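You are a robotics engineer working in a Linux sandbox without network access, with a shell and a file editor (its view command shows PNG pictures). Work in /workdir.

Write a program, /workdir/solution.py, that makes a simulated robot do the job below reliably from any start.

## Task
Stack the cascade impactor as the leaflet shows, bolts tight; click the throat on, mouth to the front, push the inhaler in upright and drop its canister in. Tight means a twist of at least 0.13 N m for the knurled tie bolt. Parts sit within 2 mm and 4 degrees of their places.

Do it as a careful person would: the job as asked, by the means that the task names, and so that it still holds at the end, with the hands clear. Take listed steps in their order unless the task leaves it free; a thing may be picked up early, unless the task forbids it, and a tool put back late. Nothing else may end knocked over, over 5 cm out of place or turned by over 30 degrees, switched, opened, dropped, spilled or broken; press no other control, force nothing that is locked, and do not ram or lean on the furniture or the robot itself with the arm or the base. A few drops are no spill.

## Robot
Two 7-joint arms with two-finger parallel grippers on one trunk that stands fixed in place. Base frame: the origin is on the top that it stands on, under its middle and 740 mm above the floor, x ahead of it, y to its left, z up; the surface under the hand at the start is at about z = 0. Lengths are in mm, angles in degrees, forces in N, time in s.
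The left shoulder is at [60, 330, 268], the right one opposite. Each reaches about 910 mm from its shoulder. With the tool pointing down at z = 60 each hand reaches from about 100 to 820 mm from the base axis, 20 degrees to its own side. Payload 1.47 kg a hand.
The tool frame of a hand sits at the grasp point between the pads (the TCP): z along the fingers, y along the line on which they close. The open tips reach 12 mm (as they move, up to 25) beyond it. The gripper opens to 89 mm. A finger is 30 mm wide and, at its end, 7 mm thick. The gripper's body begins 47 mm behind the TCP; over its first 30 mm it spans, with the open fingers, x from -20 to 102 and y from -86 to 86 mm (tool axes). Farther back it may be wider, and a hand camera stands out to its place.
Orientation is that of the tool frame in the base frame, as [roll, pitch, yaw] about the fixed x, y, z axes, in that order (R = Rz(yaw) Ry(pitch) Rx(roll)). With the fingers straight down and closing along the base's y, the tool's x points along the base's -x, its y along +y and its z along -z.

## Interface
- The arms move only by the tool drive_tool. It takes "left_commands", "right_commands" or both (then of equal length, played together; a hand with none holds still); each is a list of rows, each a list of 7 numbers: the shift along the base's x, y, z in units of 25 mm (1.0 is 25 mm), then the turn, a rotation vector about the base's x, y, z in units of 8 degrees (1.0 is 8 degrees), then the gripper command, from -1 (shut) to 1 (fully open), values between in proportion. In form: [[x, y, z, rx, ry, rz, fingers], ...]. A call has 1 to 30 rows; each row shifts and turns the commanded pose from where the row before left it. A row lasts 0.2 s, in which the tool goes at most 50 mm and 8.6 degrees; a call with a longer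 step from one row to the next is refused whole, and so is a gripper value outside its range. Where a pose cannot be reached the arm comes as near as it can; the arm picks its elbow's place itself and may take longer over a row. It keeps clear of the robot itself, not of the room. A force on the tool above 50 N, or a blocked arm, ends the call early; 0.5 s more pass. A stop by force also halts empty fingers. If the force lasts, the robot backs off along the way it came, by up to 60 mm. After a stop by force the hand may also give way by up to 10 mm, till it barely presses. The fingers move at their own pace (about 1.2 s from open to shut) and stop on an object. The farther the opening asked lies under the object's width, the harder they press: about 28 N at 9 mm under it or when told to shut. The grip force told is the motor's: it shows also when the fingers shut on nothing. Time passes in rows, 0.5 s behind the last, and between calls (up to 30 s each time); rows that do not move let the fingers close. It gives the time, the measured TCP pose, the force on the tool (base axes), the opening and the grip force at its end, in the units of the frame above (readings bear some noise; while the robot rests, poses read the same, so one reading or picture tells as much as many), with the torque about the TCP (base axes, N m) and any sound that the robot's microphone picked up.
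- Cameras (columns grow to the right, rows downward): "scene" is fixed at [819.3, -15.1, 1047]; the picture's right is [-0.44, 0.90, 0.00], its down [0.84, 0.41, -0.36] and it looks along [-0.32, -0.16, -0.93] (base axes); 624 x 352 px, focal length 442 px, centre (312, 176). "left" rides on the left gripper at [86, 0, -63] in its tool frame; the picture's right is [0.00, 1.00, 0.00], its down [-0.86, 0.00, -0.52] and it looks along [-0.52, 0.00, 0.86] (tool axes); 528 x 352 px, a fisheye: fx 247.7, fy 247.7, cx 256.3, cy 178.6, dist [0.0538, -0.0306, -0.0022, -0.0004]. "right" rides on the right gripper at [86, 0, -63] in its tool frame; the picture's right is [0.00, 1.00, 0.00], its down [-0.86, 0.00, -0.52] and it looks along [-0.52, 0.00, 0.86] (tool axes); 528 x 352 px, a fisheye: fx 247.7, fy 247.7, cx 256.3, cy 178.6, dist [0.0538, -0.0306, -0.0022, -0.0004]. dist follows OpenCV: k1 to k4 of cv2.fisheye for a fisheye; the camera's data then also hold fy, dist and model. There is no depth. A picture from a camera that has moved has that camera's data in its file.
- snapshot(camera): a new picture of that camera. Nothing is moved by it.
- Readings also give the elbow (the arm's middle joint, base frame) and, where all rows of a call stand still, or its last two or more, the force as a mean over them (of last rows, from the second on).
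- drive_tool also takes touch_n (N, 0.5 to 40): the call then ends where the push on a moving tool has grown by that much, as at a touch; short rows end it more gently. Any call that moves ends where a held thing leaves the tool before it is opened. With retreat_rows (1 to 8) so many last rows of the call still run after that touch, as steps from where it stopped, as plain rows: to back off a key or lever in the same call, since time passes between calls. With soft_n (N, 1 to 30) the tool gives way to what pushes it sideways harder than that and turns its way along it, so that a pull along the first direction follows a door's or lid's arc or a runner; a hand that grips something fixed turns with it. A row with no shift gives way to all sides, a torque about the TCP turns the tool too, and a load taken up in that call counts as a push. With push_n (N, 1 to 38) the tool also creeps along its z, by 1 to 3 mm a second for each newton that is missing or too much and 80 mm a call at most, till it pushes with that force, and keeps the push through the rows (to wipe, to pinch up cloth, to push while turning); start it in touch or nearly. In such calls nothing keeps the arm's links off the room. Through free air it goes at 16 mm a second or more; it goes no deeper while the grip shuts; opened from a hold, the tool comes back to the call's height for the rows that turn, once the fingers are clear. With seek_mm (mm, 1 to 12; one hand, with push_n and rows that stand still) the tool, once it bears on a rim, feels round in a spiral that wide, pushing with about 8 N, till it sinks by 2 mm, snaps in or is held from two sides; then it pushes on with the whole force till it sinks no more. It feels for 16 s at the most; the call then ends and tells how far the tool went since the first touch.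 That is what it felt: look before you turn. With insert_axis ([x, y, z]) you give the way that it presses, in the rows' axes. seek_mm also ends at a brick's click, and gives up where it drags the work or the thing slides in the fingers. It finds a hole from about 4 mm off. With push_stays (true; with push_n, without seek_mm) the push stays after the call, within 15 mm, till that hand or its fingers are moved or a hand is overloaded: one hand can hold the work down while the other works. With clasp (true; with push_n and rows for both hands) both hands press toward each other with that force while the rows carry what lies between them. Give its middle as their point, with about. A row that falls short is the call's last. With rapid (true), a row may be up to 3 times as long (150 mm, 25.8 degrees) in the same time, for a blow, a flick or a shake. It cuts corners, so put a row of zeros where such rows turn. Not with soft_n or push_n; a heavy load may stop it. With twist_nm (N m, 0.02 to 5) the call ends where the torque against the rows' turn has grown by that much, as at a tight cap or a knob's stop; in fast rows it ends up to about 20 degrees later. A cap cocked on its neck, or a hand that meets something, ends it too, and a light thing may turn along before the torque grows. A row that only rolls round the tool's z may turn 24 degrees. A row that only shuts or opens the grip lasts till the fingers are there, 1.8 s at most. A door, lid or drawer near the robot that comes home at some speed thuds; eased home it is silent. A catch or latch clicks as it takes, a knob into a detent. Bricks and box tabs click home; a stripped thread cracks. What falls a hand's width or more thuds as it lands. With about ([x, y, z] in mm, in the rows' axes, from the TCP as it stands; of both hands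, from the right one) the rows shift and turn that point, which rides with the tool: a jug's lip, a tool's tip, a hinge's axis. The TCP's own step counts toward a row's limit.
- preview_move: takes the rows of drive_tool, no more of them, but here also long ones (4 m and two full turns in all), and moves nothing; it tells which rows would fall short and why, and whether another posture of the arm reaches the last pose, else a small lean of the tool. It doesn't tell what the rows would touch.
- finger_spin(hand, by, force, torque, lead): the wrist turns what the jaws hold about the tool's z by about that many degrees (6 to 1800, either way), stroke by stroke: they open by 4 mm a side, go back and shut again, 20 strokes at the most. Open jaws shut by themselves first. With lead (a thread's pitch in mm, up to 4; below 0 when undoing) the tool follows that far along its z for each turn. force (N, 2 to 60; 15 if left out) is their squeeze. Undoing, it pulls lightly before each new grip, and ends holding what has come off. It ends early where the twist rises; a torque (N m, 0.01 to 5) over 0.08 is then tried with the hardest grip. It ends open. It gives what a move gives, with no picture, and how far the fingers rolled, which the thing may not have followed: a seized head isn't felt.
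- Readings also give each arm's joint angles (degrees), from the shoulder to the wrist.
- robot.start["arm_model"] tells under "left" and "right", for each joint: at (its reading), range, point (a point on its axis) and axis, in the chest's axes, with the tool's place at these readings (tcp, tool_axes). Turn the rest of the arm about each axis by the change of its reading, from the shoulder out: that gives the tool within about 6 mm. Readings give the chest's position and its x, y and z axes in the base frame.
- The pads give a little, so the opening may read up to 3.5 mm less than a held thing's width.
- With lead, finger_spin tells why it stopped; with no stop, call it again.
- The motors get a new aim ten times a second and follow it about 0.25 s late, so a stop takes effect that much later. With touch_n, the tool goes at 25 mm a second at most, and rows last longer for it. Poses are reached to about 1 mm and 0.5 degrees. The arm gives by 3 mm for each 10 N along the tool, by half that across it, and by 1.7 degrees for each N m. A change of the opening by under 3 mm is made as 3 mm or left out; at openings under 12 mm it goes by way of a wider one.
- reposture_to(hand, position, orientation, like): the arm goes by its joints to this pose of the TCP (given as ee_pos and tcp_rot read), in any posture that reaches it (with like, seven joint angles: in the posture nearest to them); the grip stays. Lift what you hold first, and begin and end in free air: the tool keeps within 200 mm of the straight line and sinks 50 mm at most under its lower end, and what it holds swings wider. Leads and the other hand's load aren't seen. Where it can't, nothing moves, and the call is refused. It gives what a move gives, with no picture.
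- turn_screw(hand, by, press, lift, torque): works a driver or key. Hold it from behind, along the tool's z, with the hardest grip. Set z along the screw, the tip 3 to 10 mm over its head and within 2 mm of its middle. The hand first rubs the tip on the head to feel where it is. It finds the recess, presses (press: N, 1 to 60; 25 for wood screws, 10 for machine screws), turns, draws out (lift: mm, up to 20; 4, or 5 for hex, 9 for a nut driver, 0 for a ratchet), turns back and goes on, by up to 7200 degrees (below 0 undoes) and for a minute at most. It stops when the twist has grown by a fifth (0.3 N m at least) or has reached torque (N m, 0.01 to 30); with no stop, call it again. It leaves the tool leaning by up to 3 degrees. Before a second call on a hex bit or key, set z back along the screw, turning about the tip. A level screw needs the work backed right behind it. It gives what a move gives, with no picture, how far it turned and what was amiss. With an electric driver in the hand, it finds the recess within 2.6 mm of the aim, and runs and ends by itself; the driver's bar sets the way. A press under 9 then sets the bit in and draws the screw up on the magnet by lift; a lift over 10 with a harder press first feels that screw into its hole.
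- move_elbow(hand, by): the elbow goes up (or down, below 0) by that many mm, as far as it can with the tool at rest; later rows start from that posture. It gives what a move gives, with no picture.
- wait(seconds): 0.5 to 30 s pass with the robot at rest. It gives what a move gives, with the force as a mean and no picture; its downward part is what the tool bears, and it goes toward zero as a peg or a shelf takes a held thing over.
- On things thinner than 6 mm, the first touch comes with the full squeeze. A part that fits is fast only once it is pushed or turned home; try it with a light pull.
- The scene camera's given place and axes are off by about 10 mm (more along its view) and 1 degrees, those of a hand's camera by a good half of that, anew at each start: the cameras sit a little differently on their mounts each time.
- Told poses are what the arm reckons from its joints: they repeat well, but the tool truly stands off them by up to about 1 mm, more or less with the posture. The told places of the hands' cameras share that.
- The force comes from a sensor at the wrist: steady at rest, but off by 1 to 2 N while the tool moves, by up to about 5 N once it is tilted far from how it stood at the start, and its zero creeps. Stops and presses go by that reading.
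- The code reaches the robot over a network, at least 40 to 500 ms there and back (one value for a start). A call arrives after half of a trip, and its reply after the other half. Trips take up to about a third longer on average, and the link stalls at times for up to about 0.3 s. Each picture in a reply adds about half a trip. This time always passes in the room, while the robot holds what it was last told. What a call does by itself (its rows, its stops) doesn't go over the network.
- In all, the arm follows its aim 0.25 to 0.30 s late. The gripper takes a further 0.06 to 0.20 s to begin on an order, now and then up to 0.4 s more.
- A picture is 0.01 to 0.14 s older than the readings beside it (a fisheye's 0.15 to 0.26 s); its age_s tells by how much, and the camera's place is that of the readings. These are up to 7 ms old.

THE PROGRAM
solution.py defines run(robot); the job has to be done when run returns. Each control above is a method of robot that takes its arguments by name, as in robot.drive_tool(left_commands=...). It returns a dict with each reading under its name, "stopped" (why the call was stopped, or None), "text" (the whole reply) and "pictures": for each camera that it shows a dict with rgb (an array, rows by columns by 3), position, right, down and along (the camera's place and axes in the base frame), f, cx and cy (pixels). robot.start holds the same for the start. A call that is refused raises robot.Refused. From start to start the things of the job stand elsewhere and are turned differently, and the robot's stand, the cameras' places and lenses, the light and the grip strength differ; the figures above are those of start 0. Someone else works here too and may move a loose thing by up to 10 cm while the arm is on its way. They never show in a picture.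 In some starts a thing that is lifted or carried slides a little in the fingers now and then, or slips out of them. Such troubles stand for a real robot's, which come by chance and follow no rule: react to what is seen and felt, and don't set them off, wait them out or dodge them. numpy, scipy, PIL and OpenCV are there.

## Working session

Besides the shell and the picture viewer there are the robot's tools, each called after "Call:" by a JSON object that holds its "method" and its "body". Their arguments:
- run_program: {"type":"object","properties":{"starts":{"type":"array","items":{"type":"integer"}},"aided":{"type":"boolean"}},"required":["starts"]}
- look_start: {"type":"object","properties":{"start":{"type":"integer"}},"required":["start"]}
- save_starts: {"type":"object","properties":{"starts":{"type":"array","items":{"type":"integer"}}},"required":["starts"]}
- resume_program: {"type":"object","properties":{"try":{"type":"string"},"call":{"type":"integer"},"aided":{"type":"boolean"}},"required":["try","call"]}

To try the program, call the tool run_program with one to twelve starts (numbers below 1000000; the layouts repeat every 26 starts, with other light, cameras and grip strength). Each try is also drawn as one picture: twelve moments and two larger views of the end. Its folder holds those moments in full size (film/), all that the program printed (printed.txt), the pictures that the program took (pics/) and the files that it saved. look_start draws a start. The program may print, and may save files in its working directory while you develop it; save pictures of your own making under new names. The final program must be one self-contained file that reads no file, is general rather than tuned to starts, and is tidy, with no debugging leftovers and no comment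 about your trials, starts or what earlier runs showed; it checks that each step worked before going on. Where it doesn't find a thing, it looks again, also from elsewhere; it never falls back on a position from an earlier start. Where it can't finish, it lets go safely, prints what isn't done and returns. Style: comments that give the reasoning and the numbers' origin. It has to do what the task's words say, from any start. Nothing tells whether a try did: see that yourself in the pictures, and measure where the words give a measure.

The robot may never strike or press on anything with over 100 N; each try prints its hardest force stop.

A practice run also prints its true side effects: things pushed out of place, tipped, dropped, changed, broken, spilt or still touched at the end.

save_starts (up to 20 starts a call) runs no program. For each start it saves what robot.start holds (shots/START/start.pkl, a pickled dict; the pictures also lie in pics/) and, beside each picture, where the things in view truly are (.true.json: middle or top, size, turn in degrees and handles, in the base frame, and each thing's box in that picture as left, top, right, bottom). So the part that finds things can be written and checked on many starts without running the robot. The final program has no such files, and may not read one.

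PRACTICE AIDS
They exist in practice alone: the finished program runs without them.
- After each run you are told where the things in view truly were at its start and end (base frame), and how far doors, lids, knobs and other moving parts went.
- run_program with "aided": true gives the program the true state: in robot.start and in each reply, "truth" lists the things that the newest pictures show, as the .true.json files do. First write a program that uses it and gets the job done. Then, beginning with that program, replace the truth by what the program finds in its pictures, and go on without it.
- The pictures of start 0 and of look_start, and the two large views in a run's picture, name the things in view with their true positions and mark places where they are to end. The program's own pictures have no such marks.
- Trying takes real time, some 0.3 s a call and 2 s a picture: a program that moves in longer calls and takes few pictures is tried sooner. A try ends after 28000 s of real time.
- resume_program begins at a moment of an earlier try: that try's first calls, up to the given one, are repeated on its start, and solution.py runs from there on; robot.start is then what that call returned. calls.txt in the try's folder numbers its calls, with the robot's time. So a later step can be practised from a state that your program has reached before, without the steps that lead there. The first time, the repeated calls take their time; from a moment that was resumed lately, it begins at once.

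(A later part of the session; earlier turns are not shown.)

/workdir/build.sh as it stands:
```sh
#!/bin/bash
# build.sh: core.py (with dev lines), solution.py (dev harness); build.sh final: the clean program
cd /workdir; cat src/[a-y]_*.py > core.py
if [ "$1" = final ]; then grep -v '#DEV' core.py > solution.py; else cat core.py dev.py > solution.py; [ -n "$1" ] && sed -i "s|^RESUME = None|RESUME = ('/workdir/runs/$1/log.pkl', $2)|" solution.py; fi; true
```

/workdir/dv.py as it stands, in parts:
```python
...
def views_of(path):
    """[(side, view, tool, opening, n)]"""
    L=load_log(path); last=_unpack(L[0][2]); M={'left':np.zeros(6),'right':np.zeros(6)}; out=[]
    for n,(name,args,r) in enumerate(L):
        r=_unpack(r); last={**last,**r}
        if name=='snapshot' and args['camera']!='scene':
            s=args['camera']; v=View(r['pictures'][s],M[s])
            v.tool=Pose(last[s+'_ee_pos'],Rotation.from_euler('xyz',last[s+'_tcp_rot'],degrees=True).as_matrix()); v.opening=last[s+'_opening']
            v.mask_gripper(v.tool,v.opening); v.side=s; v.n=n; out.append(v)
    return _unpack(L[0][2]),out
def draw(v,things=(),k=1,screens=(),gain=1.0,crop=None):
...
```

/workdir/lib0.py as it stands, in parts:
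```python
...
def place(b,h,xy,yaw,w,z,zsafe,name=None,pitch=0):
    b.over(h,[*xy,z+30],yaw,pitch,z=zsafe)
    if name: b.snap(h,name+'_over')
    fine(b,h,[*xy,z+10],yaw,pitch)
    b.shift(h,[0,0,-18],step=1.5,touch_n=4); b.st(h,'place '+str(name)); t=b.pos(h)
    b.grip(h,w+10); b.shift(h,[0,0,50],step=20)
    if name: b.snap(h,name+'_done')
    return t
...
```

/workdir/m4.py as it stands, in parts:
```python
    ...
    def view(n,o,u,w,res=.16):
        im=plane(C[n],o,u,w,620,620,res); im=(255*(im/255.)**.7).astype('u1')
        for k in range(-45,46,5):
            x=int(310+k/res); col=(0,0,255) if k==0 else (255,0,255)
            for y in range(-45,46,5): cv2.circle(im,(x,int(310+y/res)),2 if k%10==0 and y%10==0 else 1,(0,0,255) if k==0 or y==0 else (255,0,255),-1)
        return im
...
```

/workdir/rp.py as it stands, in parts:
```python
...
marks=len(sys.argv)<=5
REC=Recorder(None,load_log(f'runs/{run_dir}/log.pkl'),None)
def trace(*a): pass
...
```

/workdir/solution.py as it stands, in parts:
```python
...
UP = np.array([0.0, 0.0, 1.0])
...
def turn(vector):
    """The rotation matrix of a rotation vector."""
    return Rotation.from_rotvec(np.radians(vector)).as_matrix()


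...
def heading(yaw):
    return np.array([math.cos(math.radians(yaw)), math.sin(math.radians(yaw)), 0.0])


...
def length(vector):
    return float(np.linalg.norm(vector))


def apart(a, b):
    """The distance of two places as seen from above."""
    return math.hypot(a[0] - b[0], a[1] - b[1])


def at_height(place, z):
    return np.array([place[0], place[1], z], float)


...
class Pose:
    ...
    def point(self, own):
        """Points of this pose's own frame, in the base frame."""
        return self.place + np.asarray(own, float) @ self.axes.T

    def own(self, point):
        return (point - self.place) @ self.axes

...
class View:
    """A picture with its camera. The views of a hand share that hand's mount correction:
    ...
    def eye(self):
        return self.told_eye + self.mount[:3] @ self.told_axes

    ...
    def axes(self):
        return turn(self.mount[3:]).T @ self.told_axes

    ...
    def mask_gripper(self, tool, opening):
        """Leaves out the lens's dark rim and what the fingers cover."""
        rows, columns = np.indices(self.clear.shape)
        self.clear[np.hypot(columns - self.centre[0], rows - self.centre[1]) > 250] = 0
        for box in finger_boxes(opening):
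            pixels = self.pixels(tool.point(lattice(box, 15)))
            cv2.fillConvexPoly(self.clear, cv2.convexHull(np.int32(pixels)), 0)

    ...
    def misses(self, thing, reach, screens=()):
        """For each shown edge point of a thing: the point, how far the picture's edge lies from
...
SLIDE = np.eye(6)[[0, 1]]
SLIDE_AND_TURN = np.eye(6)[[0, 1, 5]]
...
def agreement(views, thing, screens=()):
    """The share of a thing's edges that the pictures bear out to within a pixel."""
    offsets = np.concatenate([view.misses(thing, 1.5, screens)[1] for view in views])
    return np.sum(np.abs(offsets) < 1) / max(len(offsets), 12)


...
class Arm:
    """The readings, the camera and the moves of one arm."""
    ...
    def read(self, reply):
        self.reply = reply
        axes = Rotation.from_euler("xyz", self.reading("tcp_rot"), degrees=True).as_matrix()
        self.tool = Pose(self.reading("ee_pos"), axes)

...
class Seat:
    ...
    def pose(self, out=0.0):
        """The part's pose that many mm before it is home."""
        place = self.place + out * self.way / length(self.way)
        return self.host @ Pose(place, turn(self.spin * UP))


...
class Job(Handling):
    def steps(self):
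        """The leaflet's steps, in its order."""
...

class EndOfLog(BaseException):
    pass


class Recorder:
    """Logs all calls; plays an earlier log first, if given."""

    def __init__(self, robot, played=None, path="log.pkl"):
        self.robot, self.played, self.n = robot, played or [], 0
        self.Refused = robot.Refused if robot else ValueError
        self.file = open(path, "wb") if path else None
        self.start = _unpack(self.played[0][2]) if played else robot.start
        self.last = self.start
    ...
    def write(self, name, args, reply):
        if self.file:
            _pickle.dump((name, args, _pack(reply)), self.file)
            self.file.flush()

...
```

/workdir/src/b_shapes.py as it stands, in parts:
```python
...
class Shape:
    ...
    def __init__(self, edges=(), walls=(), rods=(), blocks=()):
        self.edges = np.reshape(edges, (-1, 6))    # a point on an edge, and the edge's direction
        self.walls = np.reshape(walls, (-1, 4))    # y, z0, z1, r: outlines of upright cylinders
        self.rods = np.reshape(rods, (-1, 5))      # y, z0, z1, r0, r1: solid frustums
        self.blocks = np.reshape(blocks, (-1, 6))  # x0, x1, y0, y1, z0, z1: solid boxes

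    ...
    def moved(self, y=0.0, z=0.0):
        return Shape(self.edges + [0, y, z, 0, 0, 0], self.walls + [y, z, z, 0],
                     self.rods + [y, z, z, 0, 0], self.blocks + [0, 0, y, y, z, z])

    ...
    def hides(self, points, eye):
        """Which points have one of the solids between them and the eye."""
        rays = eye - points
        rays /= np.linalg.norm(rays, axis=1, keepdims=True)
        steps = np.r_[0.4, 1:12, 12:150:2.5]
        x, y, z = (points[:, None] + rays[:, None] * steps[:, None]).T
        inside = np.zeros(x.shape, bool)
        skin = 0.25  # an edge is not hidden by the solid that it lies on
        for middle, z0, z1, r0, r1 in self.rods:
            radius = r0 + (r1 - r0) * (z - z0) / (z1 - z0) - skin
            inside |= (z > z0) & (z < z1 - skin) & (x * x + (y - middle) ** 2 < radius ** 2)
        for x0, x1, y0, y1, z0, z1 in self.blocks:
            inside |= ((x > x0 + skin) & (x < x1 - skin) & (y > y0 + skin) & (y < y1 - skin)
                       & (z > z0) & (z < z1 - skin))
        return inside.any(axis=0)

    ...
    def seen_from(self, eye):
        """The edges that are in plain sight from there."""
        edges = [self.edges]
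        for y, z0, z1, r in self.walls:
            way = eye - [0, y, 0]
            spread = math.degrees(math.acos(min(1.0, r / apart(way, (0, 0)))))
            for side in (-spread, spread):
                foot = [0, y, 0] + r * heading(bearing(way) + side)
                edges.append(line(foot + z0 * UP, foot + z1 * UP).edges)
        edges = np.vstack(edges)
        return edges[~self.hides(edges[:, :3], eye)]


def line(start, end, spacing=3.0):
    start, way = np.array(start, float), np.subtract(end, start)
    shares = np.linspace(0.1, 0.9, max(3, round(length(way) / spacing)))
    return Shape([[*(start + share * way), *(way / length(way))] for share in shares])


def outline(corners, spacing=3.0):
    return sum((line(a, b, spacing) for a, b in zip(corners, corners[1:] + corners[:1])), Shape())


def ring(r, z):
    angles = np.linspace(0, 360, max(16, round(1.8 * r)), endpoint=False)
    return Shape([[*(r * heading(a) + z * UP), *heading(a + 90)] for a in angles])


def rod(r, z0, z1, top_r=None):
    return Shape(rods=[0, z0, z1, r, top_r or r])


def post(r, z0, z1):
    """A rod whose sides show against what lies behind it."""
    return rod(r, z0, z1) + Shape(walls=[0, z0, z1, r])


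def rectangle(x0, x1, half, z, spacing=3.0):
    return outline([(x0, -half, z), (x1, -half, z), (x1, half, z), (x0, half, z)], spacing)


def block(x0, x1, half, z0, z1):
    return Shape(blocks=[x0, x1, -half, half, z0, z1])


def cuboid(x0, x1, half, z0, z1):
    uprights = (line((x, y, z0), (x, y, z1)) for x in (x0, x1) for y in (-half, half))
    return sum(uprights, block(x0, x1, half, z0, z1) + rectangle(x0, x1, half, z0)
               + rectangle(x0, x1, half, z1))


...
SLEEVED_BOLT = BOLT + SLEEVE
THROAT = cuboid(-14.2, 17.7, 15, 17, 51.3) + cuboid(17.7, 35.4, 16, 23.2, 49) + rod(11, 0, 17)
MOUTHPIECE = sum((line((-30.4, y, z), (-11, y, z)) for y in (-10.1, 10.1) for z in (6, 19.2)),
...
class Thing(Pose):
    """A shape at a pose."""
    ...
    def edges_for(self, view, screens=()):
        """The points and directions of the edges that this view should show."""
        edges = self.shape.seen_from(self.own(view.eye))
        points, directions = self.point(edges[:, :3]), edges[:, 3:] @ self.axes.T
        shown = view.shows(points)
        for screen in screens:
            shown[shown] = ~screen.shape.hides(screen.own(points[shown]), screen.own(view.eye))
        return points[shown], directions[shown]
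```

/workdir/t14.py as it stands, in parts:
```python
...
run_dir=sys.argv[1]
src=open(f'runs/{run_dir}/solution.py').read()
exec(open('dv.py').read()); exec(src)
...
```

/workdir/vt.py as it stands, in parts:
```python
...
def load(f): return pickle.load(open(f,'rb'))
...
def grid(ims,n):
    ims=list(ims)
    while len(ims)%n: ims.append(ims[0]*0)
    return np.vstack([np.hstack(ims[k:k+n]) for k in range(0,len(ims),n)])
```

View /workdir/v/a.png

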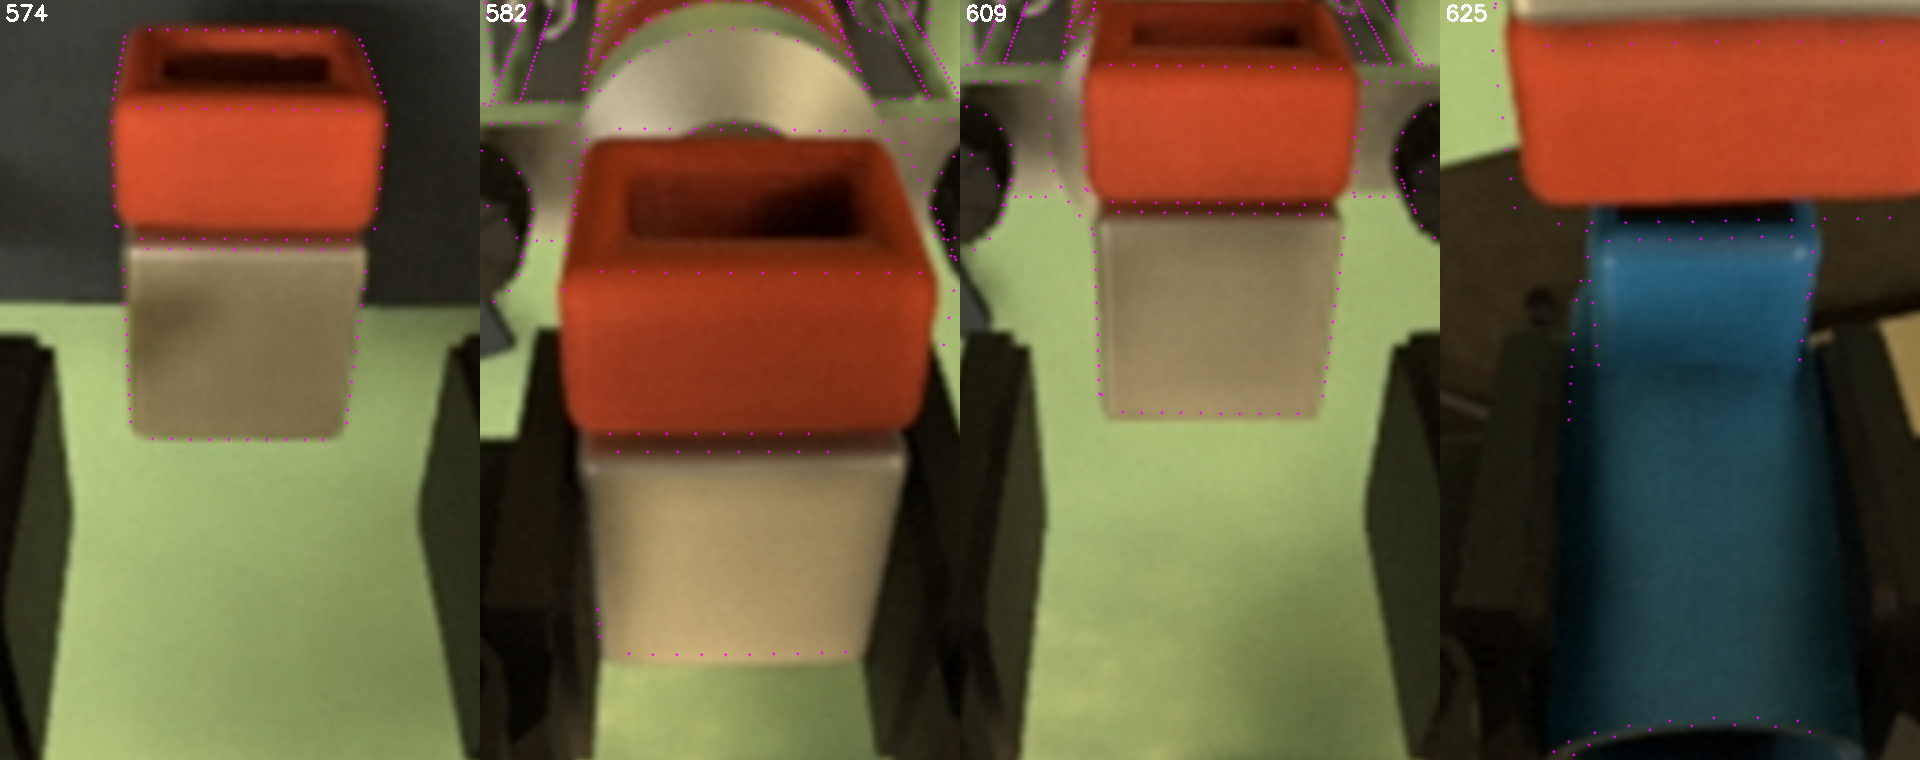

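```bash
cd /workdir; cat > harvest.py <<'E'
# harvest.py RUN...: replays runs with their own code; saves every hand picture with the poses believed after it -> runs/RUN/looks.pkl
import sys, pickle, os
for run_dir in sys.argv[1:]:
    G={}
    exec(open(f'runs/{run_dir}/solution.py').read(),G)
    REC=G['REC']=G['Recorder'](None,G['load_log'](f'runs/{run_dir}/log.pkl'),None)
    G['trace']=lambda *a: None
    J=G['Job'](REC); out=[]; pend=[]; Arm=G['Arm']; step_name=[None]
    def P(p): return (p.place.copy(),p.axes.copy())
    def flush():
        for d,arm in pend:
            parts=[*J.stages,J.cone,J.throat,J.inhaler,*J.bolts,J.canister,J.filter,*J.cups]
            d['parts']=[(p.kind.name,P(p),p in J.loose) for p in parts]
            d['held']=parts.index(arm.held) if arm.held else None
            d['stack']=P(J.stack) if J.stack else None
            d['mount']=arm.mount; out.append(d)
        pend.clear()
    _look,_drive=Arm.look,Arm.drive
    def look(self):
        flush(); v=_look(self)
        pend.append((dict(n=REC.n,side=self.side,tool=P(self.tool),opening=self.opening,step=step_name[0],pic=REC.played[REC.n][2]['pictures'][self.side]),self)); return v
    def drive(self,*a,**k):
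        flush(); return _drive(self,*a,**k)
    Arm.look,Arm.drive=look,drive
    try:
        for name,step in J.steps(): step_name[0]=name; step()
    except (G['EndOfLog'],G['Trouble']): pass
    flush(); pickle.dump(out,open(f'runs/{run_dir}/looks.pkl','wb')); print(run_dir,len(out))
E
cat >> dv.py <<'E'
import pickle
def looks(run):
    out={}
    for d in pickle.load(open(f'/workdir/runs/{run}/looks.pkl','rb')):
        pic={**d['pic'],'rgb':cv2.imdecode(d['pic']['rgb'],cv2.IMREAD_COLOR)}
        v=View(pic,d['mount']); v.tool=Pose(*d['tool']); v.opening=d['opening']; v.mask_gripper(v.tool,v.opening)
        v.n=d['n']; v.side=d['side']; v.step=d['step']; v.held=d['held']; v.stack=Pose(*d['stack']) if d['stack'] else None
        v.parts=[(n,Pose(*p),l) for n,p,l in d['parts']]; v.pose={n:p for n,p,l in v.parts}
        out[v.n]=v
    return out
def thing_at(shape,pose):
    t=Thing(shape,pose.place); t.axes=pose.axes.copy(); return t
E
(python3 harvest.py 025_start0 026_start0 024_start6 &  python3 harvest.py 024_start2 024_start11; wait)
python3 - <<'E'
p='src/b_shapes.py'; s=open(p).read()
s=s.replace('''        self.edges = np.reshape(edges, (-1, 6))    # a point on an edge, and the edge's direction
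''','''        self.edges = np.reshape(edges, (-1, 9))    # a point on an edge, its direction, its rounding
''')
s=s.replace("self.edges + [0, y, z, 0, 0, 0]","self.edges + [0, y, z, *np.zeros(6)]")
s=s.replace('''        skin = 0.25  # an edge is not hidden by the solid that it lies on
''','''        skin = 0.25  # an edge is not hidden by the solid that it lies on
''')
s=s.replace('''        edges = np.vstack(edges)
        return edges[~self.hides(edges[:, :3], eye)]
''','''        points, directions, roundings = np.hsplit(np.vstack(edges), 3)
        # A rounded edge shows only as an outline, where the line of sight grazes it.
        radii = np.linalg.norm(roundings, axis=1) / math.sqrt(2)
        across = np.cross(directions, eye - points)
        across /= np.linalg.norm(across, axis=1, keepdims=True)
        bulges = np.sum(across * roundings, axis=1)
        shown = (np.abs(bulges) >= 0.9 * radii) & ~self.hides(points, eye)
        points = points - roundings + across * np.copysign(radii, bulges)[:, None]
        return points[shown], directions[shown]
''')
s=s.replace("*(way / length(way))] for share","*(way / length(way)), 0, 0, 0] for share")
s=s.replace("*heading(a + 90)] for a","*heading(a + 90), 0, 0, 0] for a")
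s=s.replace('''def cuboid(x0, x1, half, z0, z1):
    uprights = (line((x, y, z0), (x, y, z1)) for x in (x0, x1) for y in (-half, half))
    return sum(uprights, block(x0, x1, half, z0, z1) + rectangle(x0, x1, half, z0)
               + rectangle(x0, x1, half, z1))
''','''def cuboid(x0, x1, half, z0, z1, radius):
    """A box with rounded edges. A rounding leads from the middle of the curve to the corner."""
    uprights = (line((x, y, z0), (x, y, z1), 2) for x in (x0, x1) for y in (-half, half))
    shape = sum(uprights, block(x0, x1, half, z0, z1) + rectangle(x0, x1, half, z0, 2)
                + rectangle(x0, x1, half, z1, 2))
    points, directions, roundings = np.hsplit(shape.edges, 3)
    roundings += radius * np.sign(points - [(x0 + x1) / 2, 0, (z0 + z1) / 2]) * (directions == 0)
    return shape
''')
s=s.replace('''        edges = self.shape.seen_from(self.own(view.eye))
        points, directions = self.point(edges[:, :3]), edges[:, 3:] @ self.axes.T
''','''        points, directions = self.shape.seen_from(self.own(view.eye))
        points, directions = self.point(points), directions @ self.axes.T
''')
s=s.replace("cuboid(-14.2, 17.7, 15, 17, 51.3) + cuboid(17.7, 35.4, 16, 23.2, 49)","cuboid(-14.2, 17.7, 15, 17, 51.3, 1.5) + cuboid(17.7, 35.4, 16, 23.2, 49, 2)")
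open(p,'w').write(s)
E
./build.sh
cat > t15.py <<'E'
exec(open('dv.py').read())
from scipy.optimize import minimize
A,B=looks('025_start0'),looks('026_start0')
groups=[]  # (views, pose, freedoms)
surv=lambda L:[v for v in L.values() if v.step=='find the parts' and v.side=='left']
groups.append(([A[572],A[574]]+surv(A)[:3],A[574].pose['throat'],SLIDE_AND_TURN))
groups.append(([B[572],B[574]],B[574].pose['throat'],SLIDE_AND_TURN))
for L,ns in((A,(580,584,590)),(B,(578,582,588,594,600))):
    for n in ns: groups.append(([L[n]],L[n].pose['throat'],SLIDE))
for L,n,m,yaw in((A,599,614,2.9),(B,609,625,-0.8)):
    c=L[n].pose['cone']; st=L[n].stack
    groups.append(([L[n],L[m]],Pose(at_height(c.place,147.3),turn((st.yaw+yaw)*UP)),SLIDE_AND_TURN))
for r in('024_start6','024_start2','024_start11'):
    L=looks(r); v=[v for v in L.values() if v.step!='find the parts'][0]; p=v.pose['throat']
    groups.append(([w for w in L.values() if w.step=='find the parts' and apart(w.tool.place,p.place)<160 and w.tool.place[2]>200],p,SLIDE_AND_TURN))
def make(q): return cuboid(q[0],q[1],q[2],17,q[3],q[4])+cuboid(q[1],q[5],q[6],q[7],q[8],q[9])+rod(11,0,17)
q=np.array([-14.2,17.7,15,51.3,1.5,35.4,16,23.2,49,2])
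T=[thing_at(make(q),p) for _,p,_ in groups]
for it,reach in enumerate((4,3,3,2,2,1.5,1.5,1.5)):
    sh=make(q); rows=[]; want=[]; nq=len(q); N=nq+3*len(T)
    for k,((views,_,fr),t) in enumerate(zip(groups,T)):
        t.shape=sh
        for v in views:
            P,off,pull=v.misses(t,reach); ok=np.isfinite(off); P,off,pull=P[ok],off[ok],pull[ok]
            R=np.zeros((len(P),N))
            R[:,nq+3*k:nq+3*k+len(fr)]=np.hstack([pull,np.radians(np.cross(P-t.place,pull))])@fr.T
            for j in range(nq):
                d=q.copy(); d[j]+=0.02; Q=t.point(make(d).seen_from(t.own(v.eye))[0])
                i=np.linalg.norm(P[:,None]-Q[None],axis=2).argmin(1); D=(Q[i]-P); D[np.linalg.norm(D,axis=1)>0.1]=0
                R[:,j]=np.sum(D*pull,1)/0.02
            rows.append(R); want.append(off)
    R=np.vstack(rows); w=np.concatenate(want); x=np.zeros(N); reg=0.1*np.eye(N); reg[1,1]=1e4
    for _ in range(10):
        W=R.T/(1+((w-R@x)/(0.25*reach))**2); x=np.linalg.solve(W@R+reg,W@w)
    q+=x[:nq]
    for k,((views,_,fr),t) in enumerate(zip(groups,T)):
        m=x[nq+3*k:nq+3*k+len(fr)]@fr; t.place=t.place+m[:3]; t.axes=turn(m[3:])@t.axes
    print(q, np.median(abs(w)).round(2))
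for (views,p,_),t in zip(groups,T):
    t.shape=make(q); print([v.n for v in views],p.own(t.place),round(t.yaw-p.yaw,1),[round(agreement([v],t),2) for v in views])
ims=[draw(v,[t],3,gain=1.2,crop=(t.point([10,0,40]),380,520)) for k in (0,6,10,11) for t in [T[k]] for v in groups[k][0][:2]]
cv2.imwrite('v/a.png',vt.grid(ims,4))
E
python3 t15.py
```

```text
024_start2 98
024_start11 74
025_start0 111
026_start0 113
024_start6 92
[-14.59  17.7   14.93  52.43   2.09  36.41  16.15  22.55  49.4    2.9 ] 0.61
[-14.57  17.7   14.93  52.25   1.73  36.52  16.2   22.23  49.62   3.43] 0.36
[-14.59  17.7   14.95  52.22   1.72  36.51  16.2   21.89  49.79   3.77] 0.36
[-14.55  17.7   14.98  52.21   1.69  36.57  16.24  21.6   49.9    4.15] 0.35
[-14.55  17.7   14.98  52.21   1.7   36.57  16.25  21.52  49.95   4.25] 0.31
[-14.51  17.7   15.    52.2    1.64  36.59  16.27  21.36  49.98   4.39] 0.3
[-14.5   17.7   15.01  52.21   1.65  36.59  16.27  21.33  50.01   4.43] 0.29
[-14.48  17.7   15.01  52.19   1.6   36.6   16.28  21.33  50.01   4.45] 0.29
[572, 574, 4, 6, 8] [-0.15  0.02  0.  ] 0.1 [np.float64(0.97), np.float64(0.92), np.float64(0.97), np.float64(0.83), np.float64(0.8)]
[572, 574] [0.23 0.16 0.  ] -0.3 [np.float64(0.94), np.float64(0.96)]
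[580] [-0.42 -0.82  0.  ] 0.0 [np.float64(0.87)]
[584] [-0.77  0.39  0.  ] 0.0 [np.float64(0.87)]
[590] [-0.69  0.29 -0.  ] 0.0 [np.float64(0.88)]
[578] [-0.26  1.19 -0.  ] 0.0 [np.float64(0.91)]
[582] [-1.42  0.59  0.  ] 0.0 [np.float64(0.96)]
[588] [-0.97  0.54 -0.01] 0.0 [np.float64(0.95)]
[594] [-1.07  0.58 -0.01] 0.0 [np.float64(0.95)]
[600] [-0.58  0.47 -0.  ] 0.0 [np.float64(0.95)]
[599, 614] [-0.86  0.25  0.  ] -1.0 [np.float64(0.84), np.float64(0.49)]
[609, 625] [-0.1   0.23  0.  ] 0.6 [np.float64(0.83), np.float64(0.49)]
[3, 5, 8, 33, 36, 38] [ 0.03 -0.22  0.  ] -0.2 [np.float64(0.99), np.float64(0.95), np.float64(0.89), np.float64(0.97), np.float64(0.96), np.float64(0.94)]
[4, 6, 8] [0.14 0.21 0.  ] -0.1 [np.float64(0.8), np.float64(0.82), np.float64(0.89)]
[4, 7, 10] [ 0.02 -0.12  0.  ] 0.5 [np.float64(0.98), np.float64(0.94), np.float64(0.84)]
```

View /workdir/v/a.png

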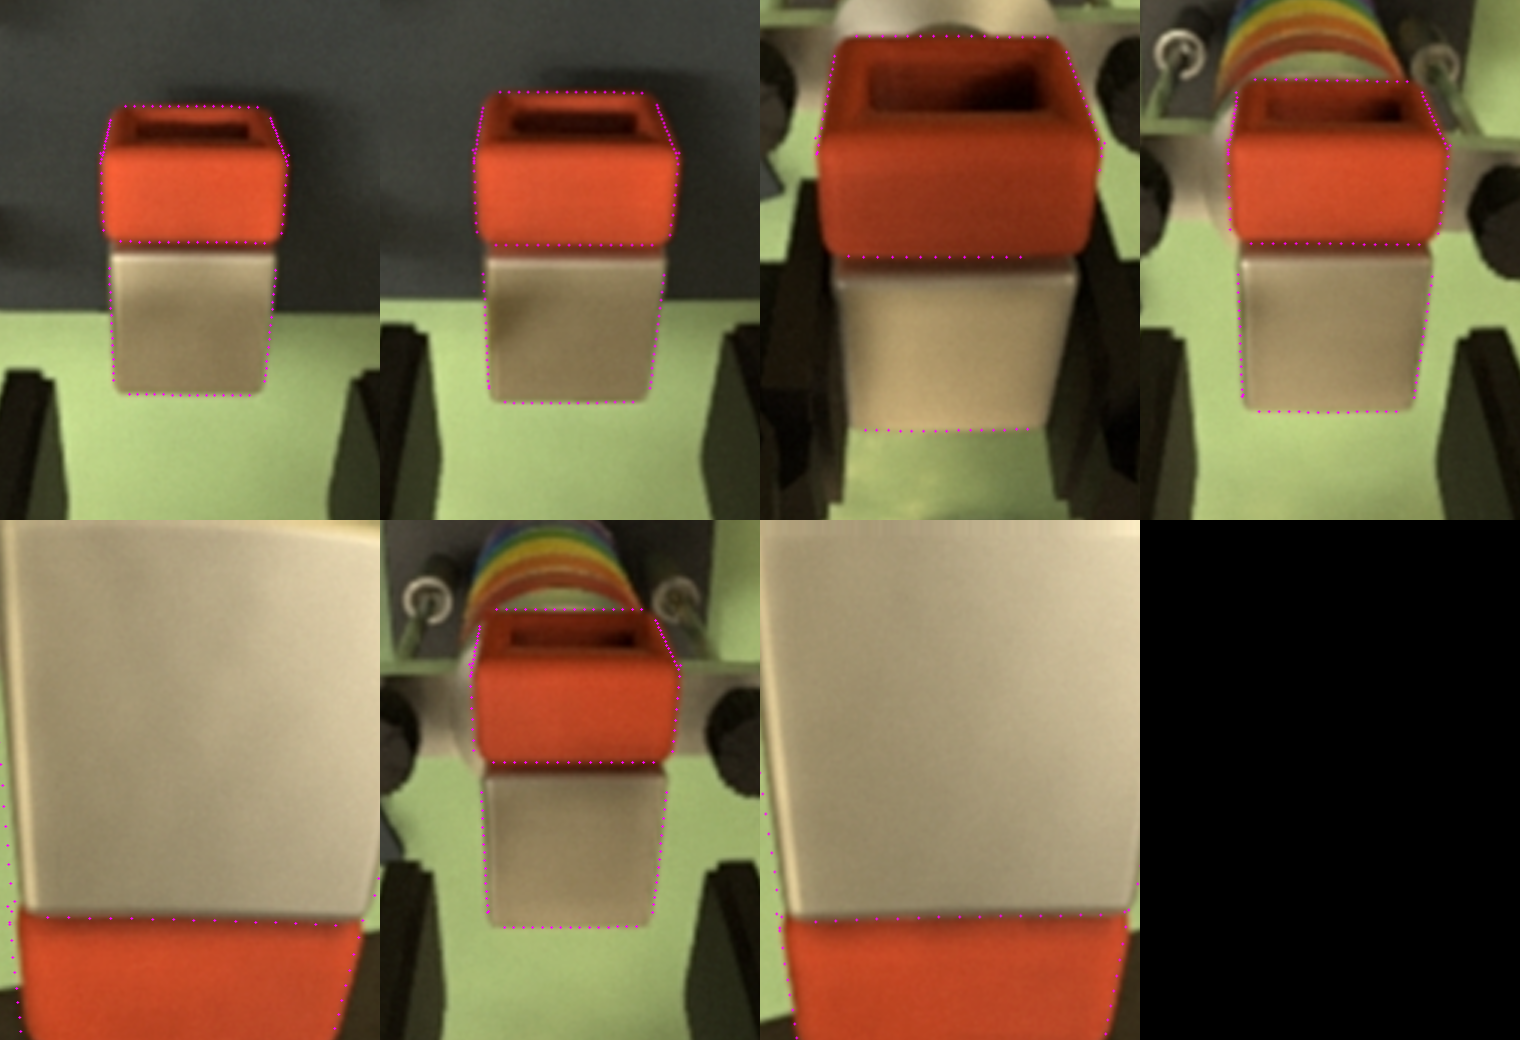

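```bash
cd /workdir; cat >> dv.py <<'E'
def fit_sizes(make,q,groups,fixed=(),reaches=(4,3,3,2,2,1.5,1.5,1.5),screens=lambda v:()):
    q=np.array(q,float); T=[thing_at(make(q),p) for _,p,_ in groups]
    for it,reach in enumerate(reaches):
        sh=make(q); rows=[]; want=[]; nq=len(q); N=nq+6*len(T); alt=[make(q+0.02*e) for e in np.eye(nq)]
        for k,((views,_,fr),t) in enumerate(zip(groups,T)):
            t.shape=sh
            for v in views:
                P,off,pull=v.misses(t,reach,screens(v)); ok=np.isfinite(off); P,off,pull=P[ok],off[ok],pull[ok]
                if not len(P): continue
                R=np.zeros((len(P),N))
                R[:,nq+6*k:nq+6*k+len(fr)]=np.hstack([pull,np.radians(np.cross(P-t.place,pull))])@fr.T
                for j in range(nq):
                    Q=t.point(alt[j].seen_from(t.own(v.eye))[0])
                    i=np.linalg.norm(P[:,None]-Q[None],axis=2).argmin(1); D=(Q[i]-P); D[np.linalg.norm(D,axis=1)>0.1]=0
                    R[:,j]=np.sum(D*pull,1)/0.02
                rows.append(R); want.append(off)
        R=np.vstack(rows); w=np.concatenate(want); x=np.zeros(N); reg=0.1*np.eye(N)
        for j in fixed: reg[j,j]=1e5
        for _ in range(10):
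            W=R.T/(1+((w-R@x)/(0.25*reach))**2); x=np.linalg.solve(W@R+reg,W@w)
        q+=x[:nq]
        for k,((views,_,fr),t) in enumerate(zip(groups,T)):
            m=x[nq+6*k:nq+6*k+len(fr)]@fr; t.place=t.place+m[:3]; t.axes=turn(m[3:])@t.axes
    print(q, np.median(abs(w)).round(2))
    for (views,p,_),t in zip(groups,T):
        t.shape=make(q); print([v.n for v in views],p.own(t.place),round(t.yaw-p.yaw,1),np.array([agreement([v],t,screens(v)) for v in views]))
    return q,T
def survey_group(r,name,fr):
    L=looks(r); v=[v for v in L.values() if v.step!='find the parts'][0]; p=v.pose[name]
    return ([w for w in L.values() if w.step=='find the parts' and apart(w.tool.place,p.place)<160 and w.tool.place[2]>200],p,fr)
E
sed -i 's/cuboid(-14.2, 17.7, 15, 17, 51.3, 1.5) + cuboid(17.7, 35.4, 16, 23.2, 49, 2)/cuboid(-14.9, 17.3, 15, 17, 52.2, 1.7) + cuboid(17.3, 36.1, 16.2, 21.9, 49.8, 3.8)/' src/b_shapes.py; ./build.sh
cat > t16.py <<'E'
exec(open('dv.py').read())
A,B=looks('025_start0'),looks('026_start0')
groups=[([A[603],A[605]],A[605].pose['inhaler'],SLIDE_AND_TURN),([B[613],B[615]],B[615].pose['inhaler'],SLIDE_AND_TURN)]
groups+=[([L[n]],L[n].pose['inhaler'],SLIDE_AND_TURN) for L,n in((A,609),(B,620),(A,614),(B,625))]
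groups+=[survey_group(r,'inhaler',SLIDE_AND_TURN) for r in('025_start0','024_start6','024_start2','024_start11')]
def make(q): return (ring(q[0],0)+post(q[0],0,q[1])+ring(q[0],q[1])+ring(q[2],q[1])+cuboid(q[3],0,q[4],q[5],q[6],q[7])
   +outline([(q[3],-q[8],q[9]),(q[3],q[8],q[9]),(q[3],q[8],q[10]),(q[3],-q[8],q[10])],2))
q,T=fit_sizes(make,[14.4,56.1,12.6,-30.4,10.1,6,19.2,2,8.2,7,17],groups,screens=lambda v:[thing_at(THROAT,v.pose['throat'])])
ims=[draw(v,[t],4,gain=1.6,crop=(t.point([-10,0,25]),380,620)) for k in (0,2,3,4,6) for t in [T[k]] for v in groups[k][0][:3]]
cv2.imwrite('v/a.png',vt.grid(ims,4))
E
python3 t16.py
```

```text
[ 14.59  56.34  12.13 -30.22  10.8    4.48  20.39   3.53   7.9    6.78  16.6 ] 0.3
[603, 605] [-0.31  0.57  0.  ] -0.0 [0.75 0.77]
[613, 615] [-0.17  0.17  0.  ] -0.0 [0.9  0.82]
[609] [-1.06  0.39  0.  ] -0.3 [0.92]
[620] [-0.82  0.01  0.  ] -0.9 [0.82]
[614] [-1.11  0.17  0.01] -0.9 [0.88]
[625] [ 0.42 -0.77 -0.01] -2.7 [0.92]
[4, 6, 8] [-0.19 -0.13  0.  ] -0.6 [0.97 0.93 0.93]
[3, 5, 8, 33, 36, 38] [ 0.14 -0.1   0.  ] 1.1 [0.95 0.98 0.83 0.94 0.8  0.95]
[4, 6, 8] [-0.24 -0.03  0.  ] 0.2 [0.92 0.69 0.9 ]
[4, 7, 10] [-0.01  0.02  0.  ] -0.2 [0.9  0.98 0.8 ]
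```

View /workdir/v/a.png

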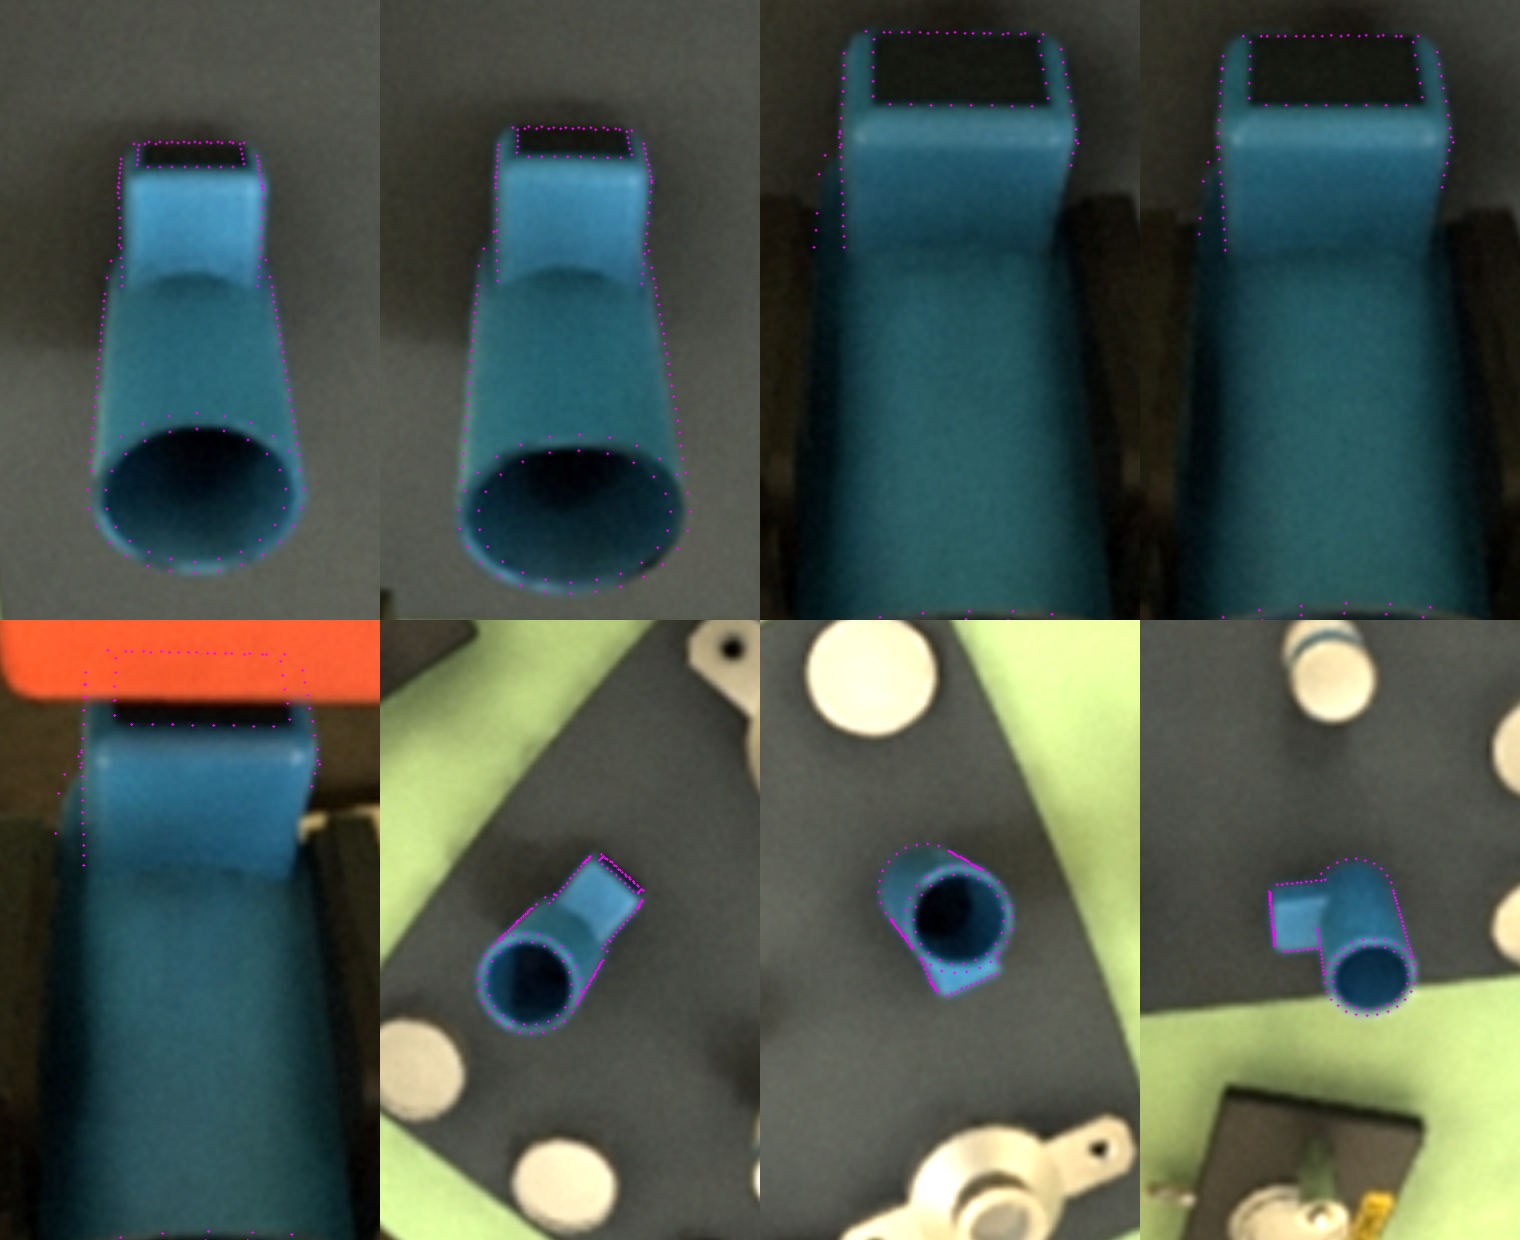

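```bash
cd /workdir; sed -i 's/\[14.4,56.1,12.6,-30.4,10.1,6,19.2,2,8.2,7,17\]/[14.4,55.8,13.4,-30.2,10.6,4.6,20.2,3.2,7.9,6.8,16.6]/; s/groups,screens=/groups,reaches=(3,2,2,1.5,1.5,1.5,1.5),screens=/' t16.py; cat >> t16.py <<'E'
groups=[survey_group(r,'canister',SLIDE) for r in('025_start0','024_start6','024_start2','024_start11')]
def make(q): return (ring(q[0],0)+rod(q[0],0,12)+post(q[1],12,q[2])+ring(q[1],q[2])+ring(q[1],q[3])+ring(q[1],q[4]))
q,T=fit_sizes(make,[9.4,11.6,54.3,33.4,41.5],groups)
ims=ims[:4]+[draw(v,[t],6,gain=1.1,crop=(t.point([0,0,30]),380,620)) for k in (0,1) for t in [T[k]] for v in groups[k][0][:2]]
cv2.imwrite('v/a.png',vt.grid(ims,4))
E
python3 t16.py
```

```text
[ 14.59  56.35  12.13 -30.23  10.8    4.5   20.43   3.55   7.89   6.82  16.64] 0.3
[603, 605] [-0.32  0.57  0.  ] -0.1 [0.75 0.77]
[613, 615] [-0.18  0.17  0.  ] -0.0 [0.89 0.83]
[609] [-1.08  0.39  0.  ] -0.3 [0.92]
[620] [-0.84  0.02  0.  ] -0.9 [0.85]
[614] [-1.14  0.17  0.01] -0.9 [0.88]
[625] [ 0.39 -0.76 -0.01] -2.6 [0.91]
[4, 6, 8] [-0.19 -0.13  0.  ] -0.6 [0.98 0.93 0.93]
[3, 5, 8, 33, 36, 38] [ 0.14 -0.1   0.  ] 1.1 [0.95 0.98 0.82 0.93 0.82 0.96]
[4, 6, 8] [-0.23 -0.02  0.  ] 0.3 [0.92 0.7  0.9 ]
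[4, 7, 10] [-0.02  0.02  0.  ] -0.3 [0.9  0.98 0.8 ]
[ 9.38 11.69 54.71 43.55 43.55] 0.29
[4, 6, 8] [-0.01 -0.09  0.  ] 0.0 [0.89 0.79 0.91]
[3, 5, 8, 33, 36, 38] [ 0.24 -0.19  0.  ] 0.0 [0.97 0.96 0.94 0.98 0.9  0.92]
[4, 6, 8] [0.3  0.01 0.  ] 0.0 [0.84 0.65 0.86]
[4, 7, 10] [-0.04 -0.02  0.  ] 0.0 [0.92 0.97 0.91]
```

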